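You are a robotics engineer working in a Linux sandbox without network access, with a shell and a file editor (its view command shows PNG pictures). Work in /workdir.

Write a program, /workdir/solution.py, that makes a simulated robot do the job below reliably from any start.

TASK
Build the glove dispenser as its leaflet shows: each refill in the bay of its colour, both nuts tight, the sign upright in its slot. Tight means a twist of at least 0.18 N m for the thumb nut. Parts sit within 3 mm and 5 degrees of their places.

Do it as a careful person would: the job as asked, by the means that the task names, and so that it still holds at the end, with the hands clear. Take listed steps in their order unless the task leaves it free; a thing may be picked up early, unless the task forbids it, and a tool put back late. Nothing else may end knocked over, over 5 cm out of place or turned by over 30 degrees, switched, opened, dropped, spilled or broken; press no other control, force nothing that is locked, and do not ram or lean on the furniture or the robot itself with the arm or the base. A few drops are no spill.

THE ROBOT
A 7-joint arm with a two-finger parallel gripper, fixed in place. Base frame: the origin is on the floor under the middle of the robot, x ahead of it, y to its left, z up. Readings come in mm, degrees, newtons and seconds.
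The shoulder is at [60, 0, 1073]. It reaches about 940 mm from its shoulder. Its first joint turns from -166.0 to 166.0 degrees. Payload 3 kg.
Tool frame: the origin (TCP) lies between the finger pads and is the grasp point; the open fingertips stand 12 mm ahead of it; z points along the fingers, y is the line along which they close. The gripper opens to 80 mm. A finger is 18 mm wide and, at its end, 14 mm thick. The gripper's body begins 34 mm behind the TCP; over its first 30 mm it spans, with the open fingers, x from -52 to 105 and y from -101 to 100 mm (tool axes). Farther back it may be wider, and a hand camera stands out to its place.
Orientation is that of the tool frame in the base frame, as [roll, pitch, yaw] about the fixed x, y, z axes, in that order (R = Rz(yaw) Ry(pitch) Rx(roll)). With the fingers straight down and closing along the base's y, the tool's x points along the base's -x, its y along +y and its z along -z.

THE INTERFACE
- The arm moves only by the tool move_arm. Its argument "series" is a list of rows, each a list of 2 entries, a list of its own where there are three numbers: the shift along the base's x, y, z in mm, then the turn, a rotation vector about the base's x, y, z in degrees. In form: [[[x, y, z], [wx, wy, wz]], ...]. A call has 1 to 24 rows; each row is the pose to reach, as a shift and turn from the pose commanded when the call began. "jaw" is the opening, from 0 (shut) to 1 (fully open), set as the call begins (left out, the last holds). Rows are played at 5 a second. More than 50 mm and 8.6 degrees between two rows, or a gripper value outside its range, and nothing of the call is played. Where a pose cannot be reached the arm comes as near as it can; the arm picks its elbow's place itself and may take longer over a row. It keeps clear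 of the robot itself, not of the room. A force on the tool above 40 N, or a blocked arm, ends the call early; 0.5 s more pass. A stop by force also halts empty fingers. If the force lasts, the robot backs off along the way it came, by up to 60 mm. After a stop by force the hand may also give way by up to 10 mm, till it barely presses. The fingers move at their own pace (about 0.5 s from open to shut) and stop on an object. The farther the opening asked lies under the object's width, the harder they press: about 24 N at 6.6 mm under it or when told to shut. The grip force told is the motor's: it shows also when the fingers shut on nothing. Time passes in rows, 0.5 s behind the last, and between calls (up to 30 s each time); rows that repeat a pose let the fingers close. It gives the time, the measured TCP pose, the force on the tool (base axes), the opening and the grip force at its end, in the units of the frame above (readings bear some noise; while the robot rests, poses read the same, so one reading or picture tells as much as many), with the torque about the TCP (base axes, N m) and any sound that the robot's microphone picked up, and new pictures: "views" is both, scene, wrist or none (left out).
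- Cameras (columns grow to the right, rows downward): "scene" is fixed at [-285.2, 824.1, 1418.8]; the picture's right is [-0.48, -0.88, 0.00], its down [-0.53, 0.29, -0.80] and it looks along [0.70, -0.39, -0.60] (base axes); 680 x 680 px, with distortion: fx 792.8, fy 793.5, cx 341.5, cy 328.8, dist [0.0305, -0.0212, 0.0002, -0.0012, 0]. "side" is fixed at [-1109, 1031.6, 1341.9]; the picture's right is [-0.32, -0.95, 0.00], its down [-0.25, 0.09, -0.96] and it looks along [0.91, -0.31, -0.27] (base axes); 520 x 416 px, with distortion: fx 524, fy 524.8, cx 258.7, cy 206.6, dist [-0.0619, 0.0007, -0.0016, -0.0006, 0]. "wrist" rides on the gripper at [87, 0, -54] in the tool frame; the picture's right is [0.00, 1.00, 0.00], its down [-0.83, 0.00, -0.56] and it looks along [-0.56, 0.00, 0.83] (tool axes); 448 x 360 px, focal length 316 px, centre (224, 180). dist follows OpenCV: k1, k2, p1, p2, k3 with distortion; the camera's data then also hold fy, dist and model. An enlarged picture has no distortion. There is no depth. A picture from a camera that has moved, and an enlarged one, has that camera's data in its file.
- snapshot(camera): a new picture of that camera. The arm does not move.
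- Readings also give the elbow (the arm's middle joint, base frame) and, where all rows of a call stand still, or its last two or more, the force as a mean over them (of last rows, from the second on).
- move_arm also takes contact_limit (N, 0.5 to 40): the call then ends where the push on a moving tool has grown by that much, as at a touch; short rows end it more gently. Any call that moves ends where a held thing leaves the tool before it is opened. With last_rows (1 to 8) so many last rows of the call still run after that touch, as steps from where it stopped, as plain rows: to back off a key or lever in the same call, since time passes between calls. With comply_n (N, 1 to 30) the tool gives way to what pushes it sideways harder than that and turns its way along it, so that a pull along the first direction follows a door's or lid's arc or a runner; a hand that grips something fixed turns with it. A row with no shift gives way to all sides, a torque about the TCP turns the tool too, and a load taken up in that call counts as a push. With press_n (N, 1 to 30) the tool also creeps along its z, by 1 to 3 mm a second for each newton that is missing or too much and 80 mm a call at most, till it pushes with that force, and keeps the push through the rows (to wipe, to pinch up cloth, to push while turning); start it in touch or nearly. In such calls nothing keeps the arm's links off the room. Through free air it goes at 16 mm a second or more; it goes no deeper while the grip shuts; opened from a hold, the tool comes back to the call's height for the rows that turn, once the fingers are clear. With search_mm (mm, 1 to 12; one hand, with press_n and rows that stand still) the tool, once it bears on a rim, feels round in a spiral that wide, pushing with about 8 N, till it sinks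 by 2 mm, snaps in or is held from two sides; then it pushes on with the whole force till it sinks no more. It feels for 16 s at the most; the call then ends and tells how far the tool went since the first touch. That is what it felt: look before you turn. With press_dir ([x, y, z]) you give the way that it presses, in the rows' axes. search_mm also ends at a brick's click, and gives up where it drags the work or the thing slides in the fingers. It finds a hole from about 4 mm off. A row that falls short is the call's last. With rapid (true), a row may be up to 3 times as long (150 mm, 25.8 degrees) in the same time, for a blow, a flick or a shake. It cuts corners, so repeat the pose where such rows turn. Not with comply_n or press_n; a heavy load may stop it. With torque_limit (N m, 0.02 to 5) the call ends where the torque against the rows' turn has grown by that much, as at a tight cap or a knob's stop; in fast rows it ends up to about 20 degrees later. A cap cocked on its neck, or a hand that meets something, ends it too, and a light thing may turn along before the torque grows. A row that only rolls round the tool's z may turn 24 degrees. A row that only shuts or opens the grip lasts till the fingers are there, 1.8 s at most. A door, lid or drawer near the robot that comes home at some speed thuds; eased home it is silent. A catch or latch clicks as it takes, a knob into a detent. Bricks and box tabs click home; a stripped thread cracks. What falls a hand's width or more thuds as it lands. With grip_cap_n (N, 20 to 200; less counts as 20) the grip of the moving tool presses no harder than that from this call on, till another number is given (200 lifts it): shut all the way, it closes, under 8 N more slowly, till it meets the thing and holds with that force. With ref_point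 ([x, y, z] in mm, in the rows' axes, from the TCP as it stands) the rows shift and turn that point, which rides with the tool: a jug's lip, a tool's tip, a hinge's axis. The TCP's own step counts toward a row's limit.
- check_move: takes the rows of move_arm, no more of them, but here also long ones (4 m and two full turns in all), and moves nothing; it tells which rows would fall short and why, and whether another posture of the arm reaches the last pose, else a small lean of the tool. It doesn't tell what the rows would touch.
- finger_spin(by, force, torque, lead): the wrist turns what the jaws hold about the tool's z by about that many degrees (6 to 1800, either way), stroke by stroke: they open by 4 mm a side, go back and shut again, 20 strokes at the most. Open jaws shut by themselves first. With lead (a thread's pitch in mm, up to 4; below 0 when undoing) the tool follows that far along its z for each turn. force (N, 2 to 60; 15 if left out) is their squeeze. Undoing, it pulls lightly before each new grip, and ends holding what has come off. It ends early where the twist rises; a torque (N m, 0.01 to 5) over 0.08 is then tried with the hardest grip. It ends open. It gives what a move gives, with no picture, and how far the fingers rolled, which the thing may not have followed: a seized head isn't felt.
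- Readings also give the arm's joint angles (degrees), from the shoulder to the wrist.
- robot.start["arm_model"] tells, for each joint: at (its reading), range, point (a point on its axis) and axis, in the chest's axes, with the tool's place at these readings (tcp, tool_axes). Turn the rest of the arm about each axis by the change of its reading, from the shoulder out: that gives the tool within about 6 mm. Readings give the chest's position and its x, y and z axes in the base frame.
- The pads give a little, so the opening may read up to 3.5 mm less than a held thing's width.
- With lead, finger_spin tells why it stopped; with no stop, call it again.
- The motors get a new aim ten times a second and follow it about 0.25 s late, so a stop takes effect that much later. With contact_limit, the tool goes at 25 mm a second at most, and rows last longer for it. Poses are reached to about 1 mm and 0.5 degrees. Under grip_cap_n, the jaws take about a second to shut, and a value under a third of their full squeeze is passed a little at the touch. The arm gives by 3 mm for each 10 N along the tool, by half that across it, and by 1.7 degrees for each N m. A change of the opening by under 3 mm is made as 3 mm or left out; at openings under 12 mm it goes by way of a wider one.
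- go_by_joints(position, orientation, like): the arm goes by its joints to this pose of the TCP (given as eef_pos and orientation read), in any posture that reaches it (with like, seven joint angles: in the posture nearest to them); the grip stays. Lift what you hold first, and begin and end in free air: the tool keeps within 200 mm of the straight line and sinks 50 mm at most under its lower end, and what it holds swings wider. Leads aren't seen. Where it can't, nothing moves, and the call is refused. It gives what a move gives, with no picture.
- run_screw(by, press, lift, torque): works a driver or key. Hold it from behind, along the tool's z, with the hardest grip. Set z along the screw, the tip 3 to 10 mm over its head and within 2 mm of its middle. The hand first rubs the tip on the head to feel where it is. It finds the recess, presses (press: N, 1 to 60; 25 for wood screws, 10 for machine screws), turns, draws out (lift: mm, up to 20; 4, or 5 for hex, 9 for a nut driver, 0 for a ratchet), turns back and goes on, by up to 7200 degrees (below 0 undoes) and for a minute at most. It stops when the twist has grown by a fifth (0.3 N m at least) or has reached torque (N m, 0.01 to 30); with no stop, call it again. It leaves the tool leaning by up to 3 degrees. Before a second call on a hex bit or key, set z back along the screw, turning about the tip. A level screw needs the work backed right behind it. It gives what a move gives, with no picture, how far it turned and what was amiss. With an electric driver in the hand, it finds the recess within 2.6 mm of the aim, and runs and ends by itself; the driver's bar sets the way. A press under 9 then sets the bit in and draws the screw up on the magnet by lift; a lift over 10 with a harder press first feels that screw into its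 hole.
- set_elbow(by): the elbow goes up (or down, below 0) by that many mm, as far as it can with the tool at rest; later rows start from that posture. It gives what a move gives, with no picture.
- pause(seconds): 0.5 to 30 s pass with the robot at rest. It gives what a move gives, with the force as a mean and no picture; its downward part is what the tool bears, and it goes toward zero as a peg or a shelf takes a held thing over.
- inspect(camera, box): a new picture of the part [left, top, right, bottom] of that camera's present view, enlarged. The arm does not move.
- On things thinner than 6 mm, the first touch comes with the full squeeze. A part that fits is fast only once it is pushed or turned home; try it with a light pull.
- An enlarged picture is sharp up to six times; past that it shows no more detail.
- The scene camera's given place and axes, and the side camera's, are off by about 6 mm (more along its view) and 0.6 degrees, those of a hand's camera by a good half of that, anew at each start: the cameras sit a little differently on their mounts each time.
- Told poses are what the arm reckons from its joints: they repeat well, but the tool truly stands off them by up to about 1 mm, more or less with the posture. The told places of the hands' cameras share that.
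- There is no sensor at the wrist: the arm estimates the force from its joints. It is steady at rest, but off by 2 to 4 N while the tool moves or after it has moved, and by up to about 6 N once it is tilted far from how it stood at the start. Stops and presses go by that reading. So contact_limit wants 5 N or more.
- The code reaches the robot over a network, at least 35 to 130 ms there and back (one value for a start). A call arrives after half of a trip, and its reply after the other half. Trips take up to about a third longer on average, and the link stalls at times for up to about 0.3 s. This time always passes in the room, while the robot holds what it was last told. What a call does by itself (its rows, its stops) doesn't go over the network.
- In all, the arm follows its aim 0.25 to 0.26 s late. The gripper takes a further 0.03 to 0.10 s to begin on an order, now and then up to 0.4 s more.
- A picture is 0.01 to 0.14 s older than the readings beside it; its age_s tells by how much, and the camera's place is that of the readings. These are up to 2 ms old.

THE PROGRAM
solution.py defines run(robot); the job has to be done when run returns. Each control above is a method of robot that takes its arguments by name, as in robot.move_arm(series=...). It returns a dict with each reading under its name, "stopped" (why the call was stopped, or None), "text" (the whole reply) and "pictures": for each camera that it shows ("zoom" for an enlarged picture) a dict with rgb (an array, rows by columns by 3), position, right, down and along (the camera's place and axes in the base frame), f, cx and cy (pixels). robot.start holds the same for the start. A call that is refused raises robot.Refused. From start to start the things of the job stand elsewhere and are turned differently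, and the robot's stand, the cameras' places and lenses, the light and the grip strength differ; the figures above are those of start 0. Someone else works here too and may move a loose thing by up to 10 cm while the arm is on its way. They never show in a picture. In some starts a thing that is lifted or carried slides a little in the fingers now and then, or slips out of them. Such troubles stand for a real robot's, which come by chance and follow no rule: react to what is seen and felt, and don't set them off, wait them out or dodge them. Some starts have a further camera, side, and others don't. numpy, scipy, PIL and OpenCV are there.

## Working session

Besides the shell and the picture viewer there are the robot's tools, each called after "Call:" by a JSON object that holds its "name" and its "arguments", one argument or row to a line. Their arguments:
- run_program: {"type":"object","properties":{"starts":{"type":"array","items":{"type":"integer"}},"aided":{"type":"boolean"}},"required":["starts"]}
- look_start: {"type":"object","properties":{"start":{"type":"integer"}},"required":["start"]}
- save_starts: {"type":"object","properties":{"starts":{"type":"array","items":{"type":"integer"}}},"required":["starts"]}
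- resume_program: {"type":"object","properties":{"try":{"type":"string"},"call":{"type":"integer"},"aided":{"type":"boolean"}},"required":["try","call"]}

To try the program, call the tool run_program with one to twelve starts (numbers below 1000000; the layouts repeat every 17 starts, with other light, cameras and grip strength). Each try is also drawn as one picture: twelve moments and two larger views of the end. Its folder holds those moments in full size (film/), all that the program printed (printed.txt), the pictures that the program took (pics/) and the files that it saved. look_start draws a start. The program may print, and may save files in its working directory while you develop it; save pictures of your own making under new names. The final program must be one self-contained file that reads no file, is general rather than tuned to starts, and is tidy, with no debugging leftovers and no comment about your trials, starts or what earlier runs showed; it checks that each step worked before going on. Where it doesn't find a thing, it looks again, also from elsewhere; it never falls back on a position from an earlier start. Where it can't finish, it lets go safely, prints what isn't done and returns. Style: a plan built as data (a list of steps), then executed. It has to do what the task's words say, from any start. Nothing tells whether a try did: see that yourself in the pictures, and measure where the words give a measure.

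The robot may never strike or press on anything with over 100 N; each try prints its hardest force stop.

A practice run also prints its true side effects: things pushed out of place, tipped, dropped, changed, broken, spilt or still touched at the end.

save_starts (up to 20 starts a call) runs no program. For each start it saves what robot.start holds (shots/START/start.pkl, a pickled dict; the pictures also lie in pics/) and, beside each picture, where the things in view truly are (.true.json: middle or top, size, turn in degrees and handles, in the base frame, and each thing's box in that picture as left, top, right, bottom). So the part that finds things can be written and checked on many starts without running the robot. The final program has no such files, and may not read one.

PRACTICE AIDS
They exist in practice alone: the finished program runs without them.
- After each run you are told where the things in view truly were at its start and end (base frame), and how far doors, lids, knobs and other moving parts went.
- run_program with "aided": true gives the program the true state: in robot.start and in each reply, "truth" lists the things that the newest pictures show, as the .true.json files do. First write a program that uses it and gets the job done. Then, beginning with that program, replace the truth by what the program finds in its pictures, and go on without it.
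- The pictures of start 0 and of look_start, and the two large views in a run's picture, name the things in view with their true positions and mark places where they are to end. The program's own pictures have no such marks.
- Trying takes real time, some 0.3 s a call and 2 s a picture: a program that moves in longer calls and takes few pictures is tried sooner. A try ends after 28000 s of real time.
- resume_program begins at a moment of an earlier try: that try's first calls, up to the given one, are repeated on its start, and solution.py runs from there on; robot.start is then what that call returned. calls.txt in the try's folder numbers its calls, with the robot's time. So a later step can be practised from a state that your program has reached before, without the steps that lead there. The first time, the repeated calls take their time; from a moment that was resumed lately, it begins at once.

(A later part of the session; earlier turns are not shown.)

```bash
cd /workdir && cat dev/src/b_shapes.py dev/src/c_vision.py
```

```text
# ---------------------------------------------------------------- models of the kit and of the hand

OPENING = 80.0
FINGER_TIP = 12.0                       # how far the fingertips stand ahead of the TCP
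PLATE = np.array([120.0, 87.0, 5.0])    # half sizes; the base's origin is the middle of the plate's top
PLATE_HEIGHT = 12.0
BAY_PITCH = 60.0
LABEL_Y = -75.0
STUD_X, STUD_Y, STUD_TOP = 109.0, 44.0, 97.0
SLOT_Y, SLOT_TOP = 74.5, 16.0
TRAY_FLOOR = 4.0
REFILL_COLOURS = ("blue", "green", "orange")
NONE = np.zeros(3)


class Shape:
    """Edges, colour spots and solid boxes of a thing, in its own frame."""

    def __init__(self, half=NONE, step=2.5):
        self.half = np.array(half, float)
        self.step = step
        self.curves = []
        self.posts = []     # upright cylinders (x, y, radius, bottom, top), seen by their outline
        self.spots = []     # (point, face normal, colour)
        self.solids = []    # (pose, half sizes)
        self._samples = None

    def curve(self, points, tangents, face, other, dark=NONE, rim=False):
        """An edge between two faces. dark points to its darker side; a rim shows only as an outline."""
        columns = [np.broadcast_to(c, points.shape) for c in (points, unit(tangents), face, other, dark)]
        self.curves.append(np.column_stack(columns + [np.full((len(points), 2), (rim, len(self.curves)))]))

    def line(self, start, end, face, other, dark=NONE, rim=False):
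        start, end = np.array(start, float), np.array(end, float)
        count = max(4, int(np.linalg.norm(end - start) / self.step))
        self.curve(np.linspace(start, end, count + 2)[1:-1], end - start, face, other, dark, rim)

    def ring(self, middle, radii, up, slopes=(0, 0), dark=0):
        """A level ellipse between two sloping faces; dark is 1 for a darker inside and -1 for a lighter one."""
        for quarter in range(4):
            angles = (quarter - 0.5 + (np.arange(7) + 0.5) / 7) * np.pi / 2
            out = np.column_stack([np.cos(angles), np.sin(angles), np.zeros(7)])
            scale = np.r_[np.broadcast_to(radii, 2), 0]
            faces = [up * np.cos(slope) + out * np.sin(slope) for slope in np.radians(slopes)]
            self.curve(middle + out * scale, np.cross(Z, out) * scale, *faces, -dark * out)

    def sides(self, middle, half_x, half_y):
        """The sides of a level rectangle, as start, end and outward direction."""
        for out, along in ((X * half_x, Y * half_y), (Y * half_y, X * half_x)):
            for sign in (1, -1):
                yield middle + sign * out - along, middle + sign * out + along, unit(sign * out)

    def block(self, middle, half, outline=True):
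        self.solids.append((shift(*middle), np.array(half, float)))
        if not outline:
            return
        for up in (Z, -Z):
            for start, end, out in self.sides(middle + up * half[2], half[0], half[1]):
                self.line(start, end, up, out)
        for a, b in itertools.product((1, -1), repeat=2):
            self.line(middle + half * [a, b, -1], middle + half * [a, b, 1], a * X, b * Y)

    def fence(self, middle, inner, outer, height):
        """A black wall round a rectangle on the plate."""
        for start, end, out in self.sides(middle, *outer):
            self.line(start, end, out, out, dark=Z)
            self.line(start + Z * height, end + Z * height, Z, out, dark=-Z - out, rim=True)
        for start, end, out in self.sides(middle, *inner):
            self.line(start, end, -out, -out, dark=Z)
            self.line(start + Z * height, end + Z * height, Z, -out, dark=out - Z, rim=True)
            thick = (np.r_[outer, 0] - np.r_[inner, 0]) * abs(out) / 2
            self.block((start + end + Z * height) / 2 + thick * out,
                       np.r_[outer, 0] * (1 - abs(out)) + thick + Z * height / 2, outline=False)

    def paint(self, colour, face, xs, ys, zs):
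        self.spots += [(np.array(point, float), face, colour) for point in itertools.product(xs, ys, zs)]

    def add(self, other, pose):
        """Take in the edges and solids of another shape that stands upright at a pose."""
        for rows in other.curves:
            directions = (rows[:, 3:15].reshape(-1, 4, 3) @ pose[:3, :3].T).transpose(1, 0, 2)
            self.curve(carry(pose, rows[:, :3]), *directions, rim=rows[0, 15])
        self.solids += [(pose @ place, half) for place, half in other.solids]

    def samples(self):
        if self._samples is None:
            self._samples = np.vstack(self.curves)
        return self._samples

    def edges_from(self, eye):
        """Points, tangents, dark sides and curve numbers of the edges that face an eye, and what must be in view
        for each to show: the point itself or, for a rim, the bit of the plate behind it."""
        rows = self.samples()
        sight = unit(eye - rows[:, :3])
        face, other, rim = (rows[:, 6:9] * sight).sum(1), (rows[:, 9:12] * sight).sum(1), rows[:, 15] > 0
        behind = rows[:, :3] - sight * (rim * rows[:, 2] / np.maximum(sight[:, 2], 0.05))[:, None]
        outlined = (face > 0) & (other <= 0.02) & np.all(abs(behind[:, :2]) < self.half[:2], axis=1)
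        found = [np.column_stack([rows[:, :6], rows[:, 12:15], behind, rows[:, 16]])[
            np.where(rim, outlined, np.maximum(face, other) > 0.02)]]
        for number, (x, y, radius, bottom, top) in enumerate(self.posts):
            towards = (eye - [x, y, 0]) * [1, 1, 0]
            sine = radius / max(np.linalg.norm(towards), 1e-6)
            for side in (0, 1) if sine < 0.5 else ():
                out = unit(towards) * sine + np.cross(Z, unit(towards)) * np.sqrt(1 - sine ** 2) * (2 * side - 1)
                line = np.linspace([x, y, bottom], [x, y, top], max(5, int((top - bottom) / self.step))) + out * radius
                found.append([np.r_[point, Z, NONE, point, len(self.curves) + 2 * number + side] for point in line])
        found = np.vstack(found)
        return found[:, :3], found[:, 3:6], found[:, 6:9], found[:, 12].astype(int), found[:, 9:12]


def base_shape(colours):
    shape = Shape(PLATE, step=4.0)
    shape.block(-Z * PLATE[2], PLATE, outline=False)
    for start, end, out in shape.sides(NONE, PLATE[0] - 0.2, PLATE[1] - 0.2):
        shape.line(start, end, Z, out)
    for x, colour in zip((-BAY_PITCH, 0, BAY_PITCH), colours):
        shape.fence(X * x, (21, 59), (24.5, 62.5), 9.6)
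        for start, end, _ in shape.sides(np.array([x, LABEL_Y, 0.8]), 20.1, 9.55):
            shape.line(start, end, Z, Z)
        shape.paint(colour, Z, (x - 15, x + 15), (LABEL_Y - 5, LABEL_Y, LABEL_Y + 5), (0.8,))
    shape.fence(Y * SLOT_Y, (75.5, 2.25), (79.6, 6.25), SLOT_TOP - 1.6)
    for x in (-STUD_X, STUD_X):
        shape.posts += [(x, STUD_Y, 3.0, 4, 78), (x, STUD_Y, 3.0, 85, 94), (x, -STUD_Y, 3.0, 2, 10)]
        shape.ring(np.array([x, STUD_Y, STUD_TOP]), 2.0, Z)
        shape.block([x, STUD_Y, STUD_TOP / 2], [2.1, 2.1, STUD_TOP / 2], outline=False)
    return shape


def drilled_shape(half, hole_y, colour):
    shape = Shape(half)
    shape.block(NONE, shape.half)
    for sign in (1, -1):
        for y in (hole_y, -hole_y):
            shape.ring(np.array([0, y, sign * half[2]]), 3.8, sign * Z, dark=1)
        shape.paint(colour, sign * Z, (-half[0] / 2, half[0] / 2), np.linspace(-0.8, 0.8, 7) * hole_y, (sign * half[2],))
        shape.paint(colour, sign * X, (sign * half[0],), np.linspace(-0.8, 0.8, 4) * half[1], (-half[2] / 2, half[2] / 2))
        shape.paint(colour, sign * Y, (0,), (sign * half[1],), (-half[2] / 2, 0, half[2] / 2))
    return shape


def refill_shape(colour):
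    shape = Shape((20, 58, 36))
    shape.block(NONE, shape.half)
    shape.ring(Z * 36.0, (13.8, 28.1), Z, dark=-1)
    shape.paint(colour, Z, (-14, 0, 14), (-52, -38, 38, 52), (36,))
    shape.paint("white", Z, (-8, 8), (-10, 0, 10), (36,))
    shape.paint(colour, -Z, (-14, 0, 14), (-52, -20, 20, 52), (-36,))
    for sign in (1, -1):
        shape.paint(colour, sign * X, (sign * 20,), (-54, 54), (-5, 10, 25))
        shape.paint(colour, sign * X, (sign * 20,), (-30, 0, 30), (32,))
        shape.paint(colour, sign * Y, (-17, 17), (sign * 58,), (-30, 0, 30))
    return shape


def nut_shape():
    shape = Shape((13, 13, 7.5))
    shape.block(Z * 1.9, np.array([9, 9, 5.6]), outline=False)
    shape.posts.append((0, 0, 13.2, -2, 6))
    for up, height in ((Z, 7.5), (-Z, -3.75)):
        shape.ring(Z * height - up * 0.6, 13.0, up, (45, 90))
        shape.ring(Z * height, 12.4, up, (0, 45))
        shape.ring(up * 7.5, 3.37, up, dark=1)
        shape.paint("black", up, (-6, 6), (-6, 0, 6), (height,))
    return shape


def sign_shape():
    shape = Shape((2, 75, 67.5))
    shape.block(NONE, shape.half, outline=False)
    shape.paint("white", Z, (0,), np.linspace(-70, 70, 8), (67.5,))
    for start, end, out in shape.sides(Z * 67.5, 2, 75):
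        shape.line(start, end, Z, out, dark=out)
    for face in (X, -X):
        shape.line(face * 2 + [0, -75, 27], face * 2 + [0, 75, 27], face, face, dark=Z)
        shape.paint("teal", face, (2 * face[0],), (-70, -64, -58, 58, 64, 70), (38, 47, 56))
        for end in (Y, -Y):
            corner = face * 2 + end * 75 - Z * 67.5
            shape.line(corner, corner + Z * 135, face, end)
            shape.line(corner, corner - end * 12, face, -Z)
    for end in (Y, -Y):
        shape.line(end * 75 - Z * 67.5 - X * 2, end * 75 - Z * 67.5 + X * 2, end, -Z)
    return shape


def finger_shape(gap):
    """The borders between the black pads and the white fingers, in the tool's frame."""
    shape = Shape(step=1.0)
    for side in (1, -1):
        corner = np.array([8.75, side * (gap / 2 + 9.0), -5.5])
        shape.line(corner + Z, corner + Z * 14, X, X, dark=-side * Y)
        shape.line(corner - side * Y * 1.5, corner - side * Y * 7.5, X, X)
    return shape


def finger_boxes(gap):
    sections = ((-9, FINGER_TIP, 9, 14.5), (-16, -9, 10, 19), (-23, -16, 10.5, 23.5), (-37, -23, 10.5, 26.5))
    return [(shift(0, side * (gap + thick) / 2, (back + front) / 2), np.array([wide, thick / 2, (front - back) / 2]))
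            for back, front, wide, thick in sections for side in (1, -1)]


def body_boxes():
    """The gripper's body, the cameras and the wrist, as boxes in the tool's frame."""
    spans = (((-21, 21), (-102, 102), (-130, -35)), ((-53, -21), (-18, 18), (-85, -43)),
             ((72, 106), (-15, 15), (-80, -34)), ((21, 80), (-8, 8), (-105, -66)),
             ((-26, 26), (-90, 90), (-165, -110)))
    boxes = [(shift(*np.mean(span, 1)), np.ptp(span, axis=1) / 2) for span in spans]
    wrist = [(turn(Z, angle) @ shift(z=-180), np.array([44.0, 18.0, 70.0])) for angle in (0, 45, 90, 135)]
    return boxes + wrist


# ---------------------------------------------------------------- pictures

HUES = {"orange": (25, 22), "green": (140, 28), "teal": (182, 24), "blue": (222, 24)}


class Picture:
    """An undistorted picture, with its camera's pose and the boxes of the fingers in it."""

    def __init__(self, data, mount=np.eye(4), fingers=()):
        self.told = shift(*data["position"])
        self.told[:3, :3] = Rotation.from_matrix(np.array([data["right"], data["down"], data["along"]]).T).as_matrix()
        self.camera = self.told @ mount
        self.focus, self.middle = data["f"], np.array([data["cx"], data["cy"]]) - 0.5
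        self.size = np.array(data["rgb"].shape[1::-1])
        self.fingers = list(fingers)
        self.image = cv2.GaussianBlur(data["rgb"].astype(np.float32), (0, 0), 0.7)
        self.grain = max(0.5, float(np.median(np.abs(self.image[1:] - self.image[:-1]))))
        self._colours = {}

    @property
    def eye(self):
        return self.camera[:3, 3]

    def project(self, points):
        """Pixels and depths of points."""
        local = carry(inverse(self.camera), points)
        depth = np.maximum(local[..., 2], 1e-3)
        return self.middle + self.focus * local[..., :2] / depth[..., None], depth

    def ray(self, pixel):
        return self.camera[:3, :3] @ np.r_[(pixel - self.middle) / self.focus, 1]

    def shows(self, points, boxes=()):
        """Which points lie within the picture and behind none of the boxes or fingers."""
        pixels, depth = self.project(points)
        free = (depth > 10) & np.all((pixels > 3) & (pixels < self.size - 4), axis=1)
        for pose, half in list(boxes) + self.fingers:
            back = inverse(pose)
            start = carry(back, points)
            way = unit(carry(back, self.eye) - start) + 1e-9
            low, high = (0.1 - half - start) / way, (half - 0.1 - start) / way
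            leave = np.maximum(low, high).min(1)
            free &= (leave < np.minimum(low, high).max(1)) | (leave < 0.5)
        return free

    def read(self, layer, pixels):
        pixels = np.atleast_2d(pixels).astype(np.float32)
        pixels = pixels[None] if pixels.ndim == 2 else pixels
        return cv2.remap(layer, pixels, None, cv2.INTER_LINEAR, borderMode=cv2.BORDER_REPLICATE)

    def colour(self, name):
        """How well each pixel has the named colour, from 0 to 1."""
        if not self._colours:
            soft = cv2.GaussianBlur(self.image, (0, 0), 0.8) + 3
            tint = (soft / soft.mean(2, keepdims=True))[::4, ::4].reshape(-1, 3)
            greyish = tint[np.ptp(tint, axis=1) < 0.3]
            cast = np.median(greyish, 0) if len(greyish) > 0.08 * len(tint) else np.ones(3)
            hue, purity, value = cv2.split(cv2.cvtColor((soft / cast).astype(np.float32), cv2.COLOR_RGB2HSV))
            usual = np.median(value)
            for colour, (middle, spread) in HUES.items():
                least = 0.62 if colour == "orange" else 0.3
                self._colours[colour] = ramp(abs(wrap(hue - middle)), spread + 6, spread - 6) * ramp(purity, least, least + 0.12)
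            self._colours["grey"] = ramp(purity, 0.36, 0.22)
            self._colours["white"] = self._colours["grey"] * ramp(value, min(0.7 * usual, 35), min(1.5 * usual, 70))
            self._colours["black"] = ramp(purity, 0.42, 0.27) * ramp(value, 2.2 * usual, 1.5 * usual)
        return self._colours[name]


def ramp(values, low, high):
    return np.clip((values - low) / (high - low), 0, 1).astype(np.float32)


def boxes_of(shape, pose):
    return [(pose @ place, half) for place, half in shape.solids]


# ---------------------------------------------------------------- fitting a shape to pictures

RADII = (4, 2.5, 1.5, 0.9, 0.6)     # how far round its edges a shape's image is sought, pass by pass


@dataclass
class Fit:
    pose: np.ndarray
    support: float = 0.0        # share of the visible edges that the pictures bear out
    colour: float = 0.0         # share of the visible spots that have the right colour
    seen: float = 0.0           # share of the edges facing the camera that are in view
    information: np.ndarray = field(default_factory=lambda: np.eye(6) * 1e-6)

    @property
    def score(self):
        return self.support + 0.5 * self.colour


class Matches:
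    """For the visible edge points of a posed shape, the nearest strong edge in a picture."""

    def __init__(self, picture, shape, pose, boxes, radius, doubt=np.eye(6) * 9):
        local, tangents, dark, curves, probes = shape.edges_from(carry(inverse(pose), picture.eye))
        points = carry(pose, local)
        pixels, depth = picture.project(points)
        along = picture.project(carry(pose, local + tangents * 0.1))[0] - pixels
        stretch = np.linalg.norm(along, axis=1) * 10
        keep = picture.shows(carry(pose, probes), list(boxes) + boxes_of(shape, pose))
        keep &= stretch * depth > 0.15 * picture.focus
        self.picture, self.seen = picture, keep.mean() if len(keep) else 0.0
        self.local, self.count = local[keep], int(keep.sum())
        if not self.count:
            return
        pixels, along, curves = pixels[keep], unit(along[keep]), curves[keep]
        self.normal = along[:, ::-1] * [-1, 1]
        self.scale = picture.focus / depth[keep]
        darker = np.sign(((picture.project(carry(pose, local + dark * 0.1))[0][keep] - pixels) * self.normal).sum(1))
        possible = 2.5 * np.linalg.norm(self.sensitivity(pose)[1] @ doubt, axis=1) + 0.3 * self.scale
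        self.window = np.clip(np.minimum(radius * self.scale, possible), 1.6, 60)
        offset, strength = self.search(pixels, along, darker)
        self.target = pixels + offset[:, None] * self.normal
        self.firmness = ramp(strength, 1.5 * picture.grain, 5 * picture.grain)
        self.share = np.minimum(1, 4 / np.bincount(curves)[curves])
        self.length = np.sqrt(self.share) * np.minimum(1, stretch[keep] / self.scale)
        self.near = abs(offset) < np.maximum(0.9, 0.5 * self.scale)

    def search(self, pixels, along, darker):
        steps = np.arange(-np.ceil(self.window.max()) - 1, np.ceil(self.window.max()) + 1.1, 0.5)
        line = pixels[:, None] + steps[None, :, None] * self.normal[:, None]
        profile = sum(self.picture.read(self.picture.image, line + k * along[:, None]) for k in (-1.3, 0, 1.3)) / 3
        slope = profile[:, 2:] - profile[:, :-2]
        strength = np.where(darker[:, None] * slope.sum(2) > 0, 0, np.sqrt((slope ** 2).mean(2)))
        before, here, after = strength[:, :-2], strength[:, 1:-1], strength[:, 2:]
        distance = steps[2:-2] / self.window[:, None]
        peaks = (here >= before) & (here > after) & (abs(distance) <= 1)
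        best = np.arange(len(pixels)), np.argmax(peaks * np.sqrt(here) * np.exp(-0.5 * distance ** 2), axis=1)
        bend = np.minimum(before[best] - 2 * here[best] + after[best], -1e-6)
        offset = steps[2:-2][best[1]] + np.clip(0.25 * (before[best] - after[best]) / bend, -0.5, 0.5)
        return offset, here[best] * peaks[best]

    def sensitivity(self, pose):
        """The points' pixels, and how they move across their edges with a shift and a turn of the thing."""
        points = carry(pose, self.local)
        pixels, depth = self.picture.project(points)
        inward = -((pixels - self.picture.middle) * self.normal).sum(1)
        gradient = np.column_stack([self.normal * self.picture.focus, inward]) / depth[:, None]
        gradient = gradient @ self.picture.camera[:3, :3].T
        return pixels, np.hstack([gradient, np.cross(points - pose[:3, 3], gradient) * np.pi / 180])

    def equations(self, pose):
        """Weighted Jacobian and residuals."""
        pixels, jacobian = self.sensitivity(pose)
        residual = ((pixels - self.target) * self.normal).sum(1)
        robust = 1 / (1 + (residual / (0.3 * self.window)) ** 2) ** 2
        weight = np.sqrt(robust * self.firmness * self.share) / np.hypot(0.45, 0.15 * self.scale)
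        return jacobian * weight[:, None], residual * weight


def colour_agreement(picture, shape, pose, boxes):
    points = carry(pose, np.reshape([spot[0] for spot in shape.spots], (-1, 3)))
    faces = np.reshape([spot[1] for spot in shape.spots], (-1, 3)) @ pose[:3, :3].T
    names = np.array([spot[2] for spot in shape.spots])
    shown = picture.shows(points, list(boxes) + boxes_of(shape, pose))
    shown &= (unit(picture.eye - points) * faces).sum(1) > 0.2
    votes = [picture.read(picture.colour(name), picture.project(points[shown & (names == name)])[0]).mean()
             for name in set(names[shown])]
    return float(np.mean(votes)) if votes else 0.5


def fit_shape(pictures, shape, guess, slack, boxes=(), radii=RADII, axes=np.eye(3)):
    """Refine a pose. slack is how far it may leave the guess, in shifts and turns along the axes."""
    pose = guess.copy()
    prior = np.kron(np.eye(2), axes.T) / np.array(slack, float)[:, None]
    for radius in radii:
        matches = [m for m in (Matches(p, shape, pose, boxes, radius, np.linalg.inv(prior)) for p in pictures) if m.count]
        if sum(m.count for m in matches) < 12:
            return Fit(guess)
        for _ in range(3):
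            rows = [m.equations(pose) for m in matches] + [(prior, prior @ difference(guess, pose))]
            jacobian, residual = np.vstack([r[0] for r in rows]), np.concatenate([r[1] for r in rows])
            information = jacobian.T @ jacobian
            step = -np.linalg.solve(information, jacobian.T @ residual)
            position = pose[:3, 3] + step[:3]
            pose = turn(step[3:], 1.0) @ pose
            pose[:3, 3] = position
    support = sum((m.length * m.near * m.firmness).sum() for m in matches) / sum(m.length.sum() for m in matches)
    return Fit(pose, float(support), colour_agreement(pictures[0], shape, pose, boxes),
               max(m.seen for m in matches), information)


def best_fit(pictures, shape, guesses, slack, boxes, enough, radii=RADII, axes=np.eye(3)):
    """The best fit from several guesses, the first being the likeliest; ends at one that is borne out well enough."""
    best = fit_shape(pictures, shape, guesses[0], slack, boxes, [radius for radius in radii if radius <= 1.5], axes)
    for guess in guesses:
        fit = fit_shape(pictures, shape, guess, slack, boxes, radii, axes)
        if fit.support > best.support + (0.02 if apart(fit.pose, best.pose)[0] > 1 else -0.02):
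            best = fit
        if best.support > enough:
            break
    return best


def near(pose, step):
    """A pose and its neighbours on the table."""
    return [pose @ shift(x, y) for x, y in itertools.product((0, step, -step), repeat=2)]


# ---------------------------------------------------------------- searching a picture

def colour_patches(picture, colour, bridge):
    """Middles and areas of a colour's patches on a level plane 1 mm under the eye; small gaps are bridged."""
    mask = (picture.colour(colour) > 0.4).astype(np.uint8)
    count, groups = cv2.connectedComponents(cv2.dilate(mask, np.ones((bridge, bridge))))
    for number in range(1, count):
        hull = cv2.convexHull(cv2.findNonZero(mask * (groups == number)))[:, 0]
        rays = np.array([picture.ray(pixel) for pixel in hull])
        if cv2.contourArea(hull) > 15 and rays[:, 2].max() < -0.1:
            moments = cv2.moments((rays[:, :2] / -rays[:, 2:] * 1000).astype(np.float32))
            yield colour, np.array([moments["m10"], moments["m01"]]) / moments["m00"] / 1000, moments["m00"] / 1e6


def label_rows(picture):
    """Guesses of the base's pose and of its bays' colours, from three coloured labels in a row."""
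    guesses = []
    for bridge in (31, 21, 13, 7, 3):
        for trio in itertools.product(*(colour_patches(picture, colour, bridge) for colour in REFILL_COLOURS)):
            for left, middle, right in itertools.permutations(trio):
                drop = 2 * BAY_PITCH / max(np.linalg.norm(right[1] - left[1]), 1e-6)
                if (drop < 1500 and np.linalg.norm(left[1] + right[1] - 2 * middle[1]) * drop < 16
                        and all(150 < patch[2] * drop ** 2 < 1200 for patch in trio)):
                    row = picture.eye + np.r_[(left[1] + middle[1] + right[1]) / 3, -1] * drop
                    pose = shift(*row) @ turn(Z, bearing(right[1] - left[1])) @ shift(0, -LABEL_Y, -0.8)
                    if all(apart(pose, other)[0] > 5 for other, _ in guesses):
                        guesses.append((pose, (left[0], middle[0], right[0])))
    return guesses


class TopView:
    """A picture laid flat on level planes over a square of the table, as layers of edges and colours."""

    def __init__(self, picture, middle, half, cell):
        self.picture, self.cell = picture, cell
        steps = np.arange(-half, half + cell, cell)
        self.grid = np.dstack(np.meshgrid(middle[0] + steps, middle[1] + steps))
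        self.layers = {}

    def layer(self, height, name):
        if (height, name) not in self.layers:
            pixels, depth = self.picture.project(np.dstack([self.grid, np.full(self.grid.shape[:2], height)]))
            inside = ((depth > 10) & np.all((pixels > 1) & (pixels < self.picture.size - 2), axis=2)).astype(np.float32)
            pixels = np.clip(pixels, -1, 2000)
            if name == "edges":
                blur = max(0.3, 0.45 * self.cell * self.picture.focus / max(self.picture.eye[2] - height, 50))
                flat = np.sqrt(self.picture.read(cv2.GaussianBlur(self.picture.image, (0, 0), blur), pixels))
                gx, gy = cv2.Sobel(flat, -1, 1, 0), cv2.Sobel(flat, -1, 0, 1)
                power = (gx ** 2 + gy ** 2).mean(2) + 4.0
                layers = [(gx ** 2 - gy ** 2).mean(2) / power, 2 * (gx * gy).mean(2) / power,
                          gx.mean(2) / np.sqrt(power), gy.mean(2) / np.sqrt(power)]
            else:
                layers = [self.picture.read(self.picture.colour(name), pixels)]
            self.layers[height, name] = [layer * inside for layer in layers]
        return self.layers[height, name]

    def scores(self, terms, angle, margin):
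        """The sum of the terms with the thing turned by an angle, for each place of its origin."""
        spin = turn(Z, angle)
        size = len(self.grid) - 2 * margin
        total = np.zeros((size, size), np.float32)
        for point, name, normal, signed, weight in terms:
            column, row = np.rint(carry(spin, point)[:2] / self.cell).astype(int) + margin
            nx, ny = spin[:2, :2] @ normal[:2]
            gains = (1,) if name != "edges" else (0, 0, nx, ny) if signed else (nx * nx - ny * ny, 2 * nx * ny)
            for gain, layer in zip(gains, self.layer(round(point[2]), name)):
                if gain:
                    total += layer[row:row + size, column:column + size] * np.float32(gain * weight)
        return total


def search_terms(shape, rest, cell):
    """What shows from above of a thing at rest: (point, layer, edge normal, whether signed, weight)."""
    rows, up = shape.samples(), rest[2, :3]
    rows = rows[(np.maximum(rows[:, 6:9] @ up, rows[:, 9:12] @ up) > 0.9) & (abs(rows[:, 3:6] @ up) < 0.3)]
    curves = [rows[rows[:, 16] == number] for number in np.unique(rows[:, 16])]
    terms = []
    for curve in curves:
        count = int(np.clip(np.linalg.norm(curve[-1, :3] - curve[0, :3]) / (3 * cell) + 1, 2, 12))
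        for row in curve[((np.arange(count) + 0.5) * len(curve) / count).astype(int)]:
            normal = np.cross(Z, rest[:3, :3] @ row[3:6])
            darker = np.sign(normal @ rest[:3, :3] @ row[12:15])
            terms.append([carry(rest, row[:3]), "edges", normal * (-darker or 1), bool(darker), count ** -0.5])
    total = sum(term[4] for term in terms)
    terms = [term[:4] + [term[4] / total] for term in terms]
    spots = [spot for spot in shape.spots if spot[1] @ up > 0.9 or (spot[2] == "teal" and spot[1] @ up > -0.5)]
    return terms + [[carry(rest, point), colour, NONE, False, 0.8 / len(spots)] for point, _, colour in spots]


def search_picture(picture, shape, rest, middle, reach, period, count):
    """The likeliest poses within reach of the middle, for a thing resting as in the given pose."""
    extent = np.linalg.norm((abs(rest[:3, :3]) @ shape.half)[:2])
    cell = 1.5 if extent < 30 else 2.5
    margin = int(extent / cell) + 2
    view = TopView(picture, middle, reach + margin * cell, cell)
    terms = search_terms(shape, rest, cell)
    angles = np.linspace(0, period, max(1, int(np.radians(period) * extent / (2.2 * cell))), endpoint=False)
    best, best_angle = -np.inf, 0
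    for angle in angles:
        scores = view.scores(terms, angle, margin)
        best, best_angle = np.maximum(best, scores), np.where(scores > best, angle, best_angle)
    poses = []
    for _ in range(count):
        row, column = np.unravel_index(np.argmax(best), best.shape)
        if best[row, column] < 0.55:
            break
        poses.append(shift(*view.grid[row + margin, column + margin]) @ turn(Z, best_angle[row, column]) @ rest)
        cv2.circle(best, (int(column), int(row)), int(14 / cell), 0, -1)
    return poses
```

```bash
cd /workdir && cat dev/dbg.py dev/build.py dev/lg.sh dev/stat.py; ls runs | tail -30
```

```text
import sys, pickle, traceback, time as _time
np.set_printoptions(precision=2, suppress=True, linewidth=220)
LOG = []; STATES = {}; CUR = {}
class Spy:
    def __init__(self, robot):
        self._r = robot; self.start = robot.start; self.Refused = robot.Refused; self.n = 0; self.truth = {}; CUR["spy"] = self
    def __getattr__(self, name):
        def call(**kw):
            r = getattr(self._r, name)(**kw); self.n += 1
            for t in r.get("truth") or []:
                if not all(k in t for k in ("centre", "yaw", "tilt")): continue
                old = self.truth.setdefault(t["name"], [])
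                if not any(np.linalg.norm(np.subtract(t["centre"], o["centre"])) < 1.9 and abs(wrap(t["yaw"] - o["yaw"])) < 1.9 and abs(t["tilt"] - o["tilt"]) < 1.9 for o in old):
                    old.append(t); print("   TRUE", t["name"], t["centre"], t["yaw"], t["tilt"])
            if "eef_pos" in r and name not in ("snapshot", "inspect"):
                o = {k: (round(float(v), 2) if isinstance(v, float) else v) for k, v in kw.items() if k != "series"}
                s = kw.get("series")
                print(f"  #{self.n} t{r['time_s']:.0f} {name[:6]} {len(s) if s else ''} {s[-1] if s else ''} {o or ''} -> {r['eef_pos']} F{r['contact_force']} g{r['finger_gap']}/{r['finger_force']} q7 {r['joint angles'][6]} ez {r['elbow'][2]:.0f} {r['stopped'] or ''}")
                if r["stopped"] or name not in ("move_arm", "pause") or "sound" in r["text"] or "hear" in r["text"]: print("     TEXT", " | ".join(l for l in r["text"].splitlines() if not l.startswith(("time_s", "eef_pos", "orient", "contact_f", "finger_g", "finger_f", "joint", "elbow", "chest", "truth"))))
            return r
        return call
_fit_shape = fit_shape
def overlay(pic, shape, pose, boxes):
    k = 1.4
    im = cv2.resize((255 * (np.clip(pic.image[..., ::-1], 0, 255) / 255.) ** .7).astype(np.uint8), None, fx=k, fy=k, interpolation=cv2.INTER_CUBIC)
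    m = Matches(pic, shape, pose, boxes, 0.6)
    if m.count:
        for u, ok in zip(pic.project(carry(pose, m.local))[0], m.near * m.firmness):
            cv2.circle(im, tuple((((u + .5) * k - .5) * 8).astype(int).tolist()), 7, (0, 255, 0) if ok > .5 else (0, 0, 255), -1, cv2.LINE_AA, 3)
    return im
def fit_shape(pictures, shape, guess, slack, boxes=(), *a, **kw):
    f = _fit_shape(pictures, shape, guess, slack, boxes, *a, **kw); CUR["fits"] = CUR.get("fits", 0) + 1
    who = sys._getframe(1).f_code.co_name
    if who in ("refine_base",): show(f, who, 1, pictures, shape, guess, boxes)
    return f
def show(f, who, tries, pictures, shape, guess, boxes):
    n = len(LOG); LOG.append(0)
    print(f" FIT{n} {who} x{tries} sup {f.support:.2f} col {f.colour:.2f} seen {f.seen:.2f} moved {to_twist(inverse(guess) @ f.pose)} at {f.pose[:3, 3]} yaw {bearing(f.pose[:3, 0]):.2f} pics {[getattr(p, 'n', None) for p in pictures]}")
    cv2.imwrite(f"fit{n:03d}.jpg", np.hstack([overlay(p, shape, f.pose, boxes) for p in pictures]))
    be = CUR["builder"].bench
    STATES[n] = dict(who=who, pics=[(getattr(p, "n", None), p.camera, p.fingers) for p in pictures], tool=be.arm.pose, gap=be.arm.gap, mount=be.mount, base=be.base, colours=be.colours, seat=CUR["builder"].seat,
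                     parts=[(p.kind.name, p.pose, p.last, p.grip, p.seat) for p in be.parts], guess=guess, result=f.pose)
_best_fit = best_fit
def best_fit(pictures, shape, guesses, slack, boxes, *a, **kw):
    CUR["fits"] = 0
    f = _best_fit(pictures, shape, guesses, slack, boxes, *a, **kw)
    show(f, sys._getframe(1).f_code.co_name, CUR["fits"] - 1, pictures, shape, guesses[0], boxes)
    return f
_picture = Bench.picture
def _numbered(self, data):
    p = _picture(self, data); p.n = CUR["spy"].n; return p
Bench.picture = _numbered
_init = Builder.__init__
def _binit(self, robot):
    _init(self, robot); CUR["builder"] = self
Builder.__init__ = _binit
def _trace(cls, name):
    fn = getattr(cls, name)
    def w(self, *a, **k):
        if name not in ("plan_grasp", "off_seat", "spot_base", "seen_in_seat"): print(f"> {name}", *[x if isinstance(x, str) else x.name if isinstance(x, Kind) else x.kind.name for x in a if isinstance(x, (Kind, Part, str))])
        try:
            r = fn(self, *a, **k)
        except Trouble as e:
            if not hasattr(e, "told"): print(f"! {name}: {type(e).__name__} {e}"); e.told = 1
            raise
        if name == "plan_grasp": print(f" GRASP {a[0].kind.name} cost {r.cost:.2f}", "" if r.tool is None else f"gap {r.gap} grip {to_twist(inverse(r.grip))[:3]} pitch {np.degrees(np.arccos(min(1,-r.tool[2,2]))):.0f} posture {np.array(self.arm.posture(r.tool))} {np.array(self.arm.posture(self.bench.base @ r.seat @ inverse(r.grip)))}")
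        if name == "off_seat": print(" OFF", r)
        if name == "spot_base": print(" SPOT", r and (round(r.support, 2), round(r.seen, 2), r.pose[:3, 3], round(bearing(r.pose[:3, 0]), 2)))
        if name == "seen_in_seat": print(" SEAT", a[0].kind.name, r)
        if name in ("follow_nut", "stands_fast"): print(" HEIGHT", name, r)
        if name == "centre_camera" and cls is Bench: print(" CENTRE", a)
        if name == "calibrate" and cls is Bench: print(" MOUNT", to_twist(self.mount), "BASE", self.base[:3, 3], bearing(self.base[:3, 0]))
        if name == "survey": print(" PARTS", [(p.kind.name, None if p.pose is None else np.round(p.pose[:3, 3], 1).tolist()) for p in self.parts if p.seat is None])
        return r
    setattr(cls, name, w)
for _n in "find_base follow_base calibrate centre_camera spot_base seen_in_seat check_seat check_all survey".split(): _trace(Bench, _n)
for _n in "plan_grasp surround take line_up feel_round straighten insert off_seat let_go put_back stand_upright fit follow_nut stands_fast tighten withdraw recover give_up".split(): _trace(Builder, _n)
_run = run
def run(robot):
    print("wall", _time.strftime("%H:%M:%S"))
    try:
        _run(Spy(robot))
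    except Exception:
        print(traceback.format_exc()[-700:])
    pickle.dump(STATES, open("states.pkl", "wb"))
    print("cpu", _time.process_time(), "wall", _time.strftime("%H:%M:%S")); print(("\u200b" * 1) + " " * 2600)
import sys,glob
parts=sorted(glob.glob('/workdir/dev/src/*.py'))
src=''.join(open(p).read() for p in parts)
for extra in sys.argv[1:]: src+='\n\n'+open(extra).read()
open('/workdir/solution.py','w').write(src)
open('/workdir/dev/sol.py','w').write(''.join(open(p).read() for p in parts))
#!/bin/bash
# lg.sh run [pattern]
grep -v '^\s*$' /workdir/runs/$1*/printed.txt | sed 's/  */ /g' | grep -E "${2:-.}" | cut -c1-${3:-200}
import sys,re,glob,numpy as np
for d in sorted(glob.glob(f'/workdir/runs/{sys.argv[1]}_*'),key=lambda s:int(s.split('start')[-1])):
    L=open(d+'/printed.txt').read().splitlines(); cur=''; out=[]; searches=[]
    for i,l in enumerate(L):
        if l.startswith('> fit '): cur=l[6:]
        m=re.match(r' FIT(\d+) (\w+) x(\d+) sup (\S+) col (\S+) seen (\S+) moved \[(.*?)\]',l)
        if m:
            mv=np.array(m[7].split(),float)
            if int(m[3])>1 or np.linalg.norm(mv[:3])>float(sys.argv[2]) or np.linalg.norm(mv[3:])>2.5 or float(m[4])<0.72: out.append(f'   {cur}: F{m[1]} {m[2]} x{m[3]} sup {m[4]} col {m[5]} {np.round(mv,1).tolist()}')
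        if 'search_mm' in l: searches.append(cur)
    grip=max(float(x) for x in re.findall(r' g[\d.]+/([\d.]+)','\n'.join(L)))
    print(d.split('/')[-1],'grip',grip,'searches',searches, [l.strip() for l in L if 'CENTRE' in l]); print('\n'.join(out))
017_start0
018_start0
019_start0
020_start0
021_start1
021_start2
021_start3
022_start1
022_start2
022_start3
022_start4
022_start5
022_start6
022_start7
022_start8
023_start10
023_start11
023_start12
023_start13
023_start14
023_start15
023_start16
023_start18
023_start19
023_start20
023_start21
023_start9
024_start10
024_start12
024_start9
```

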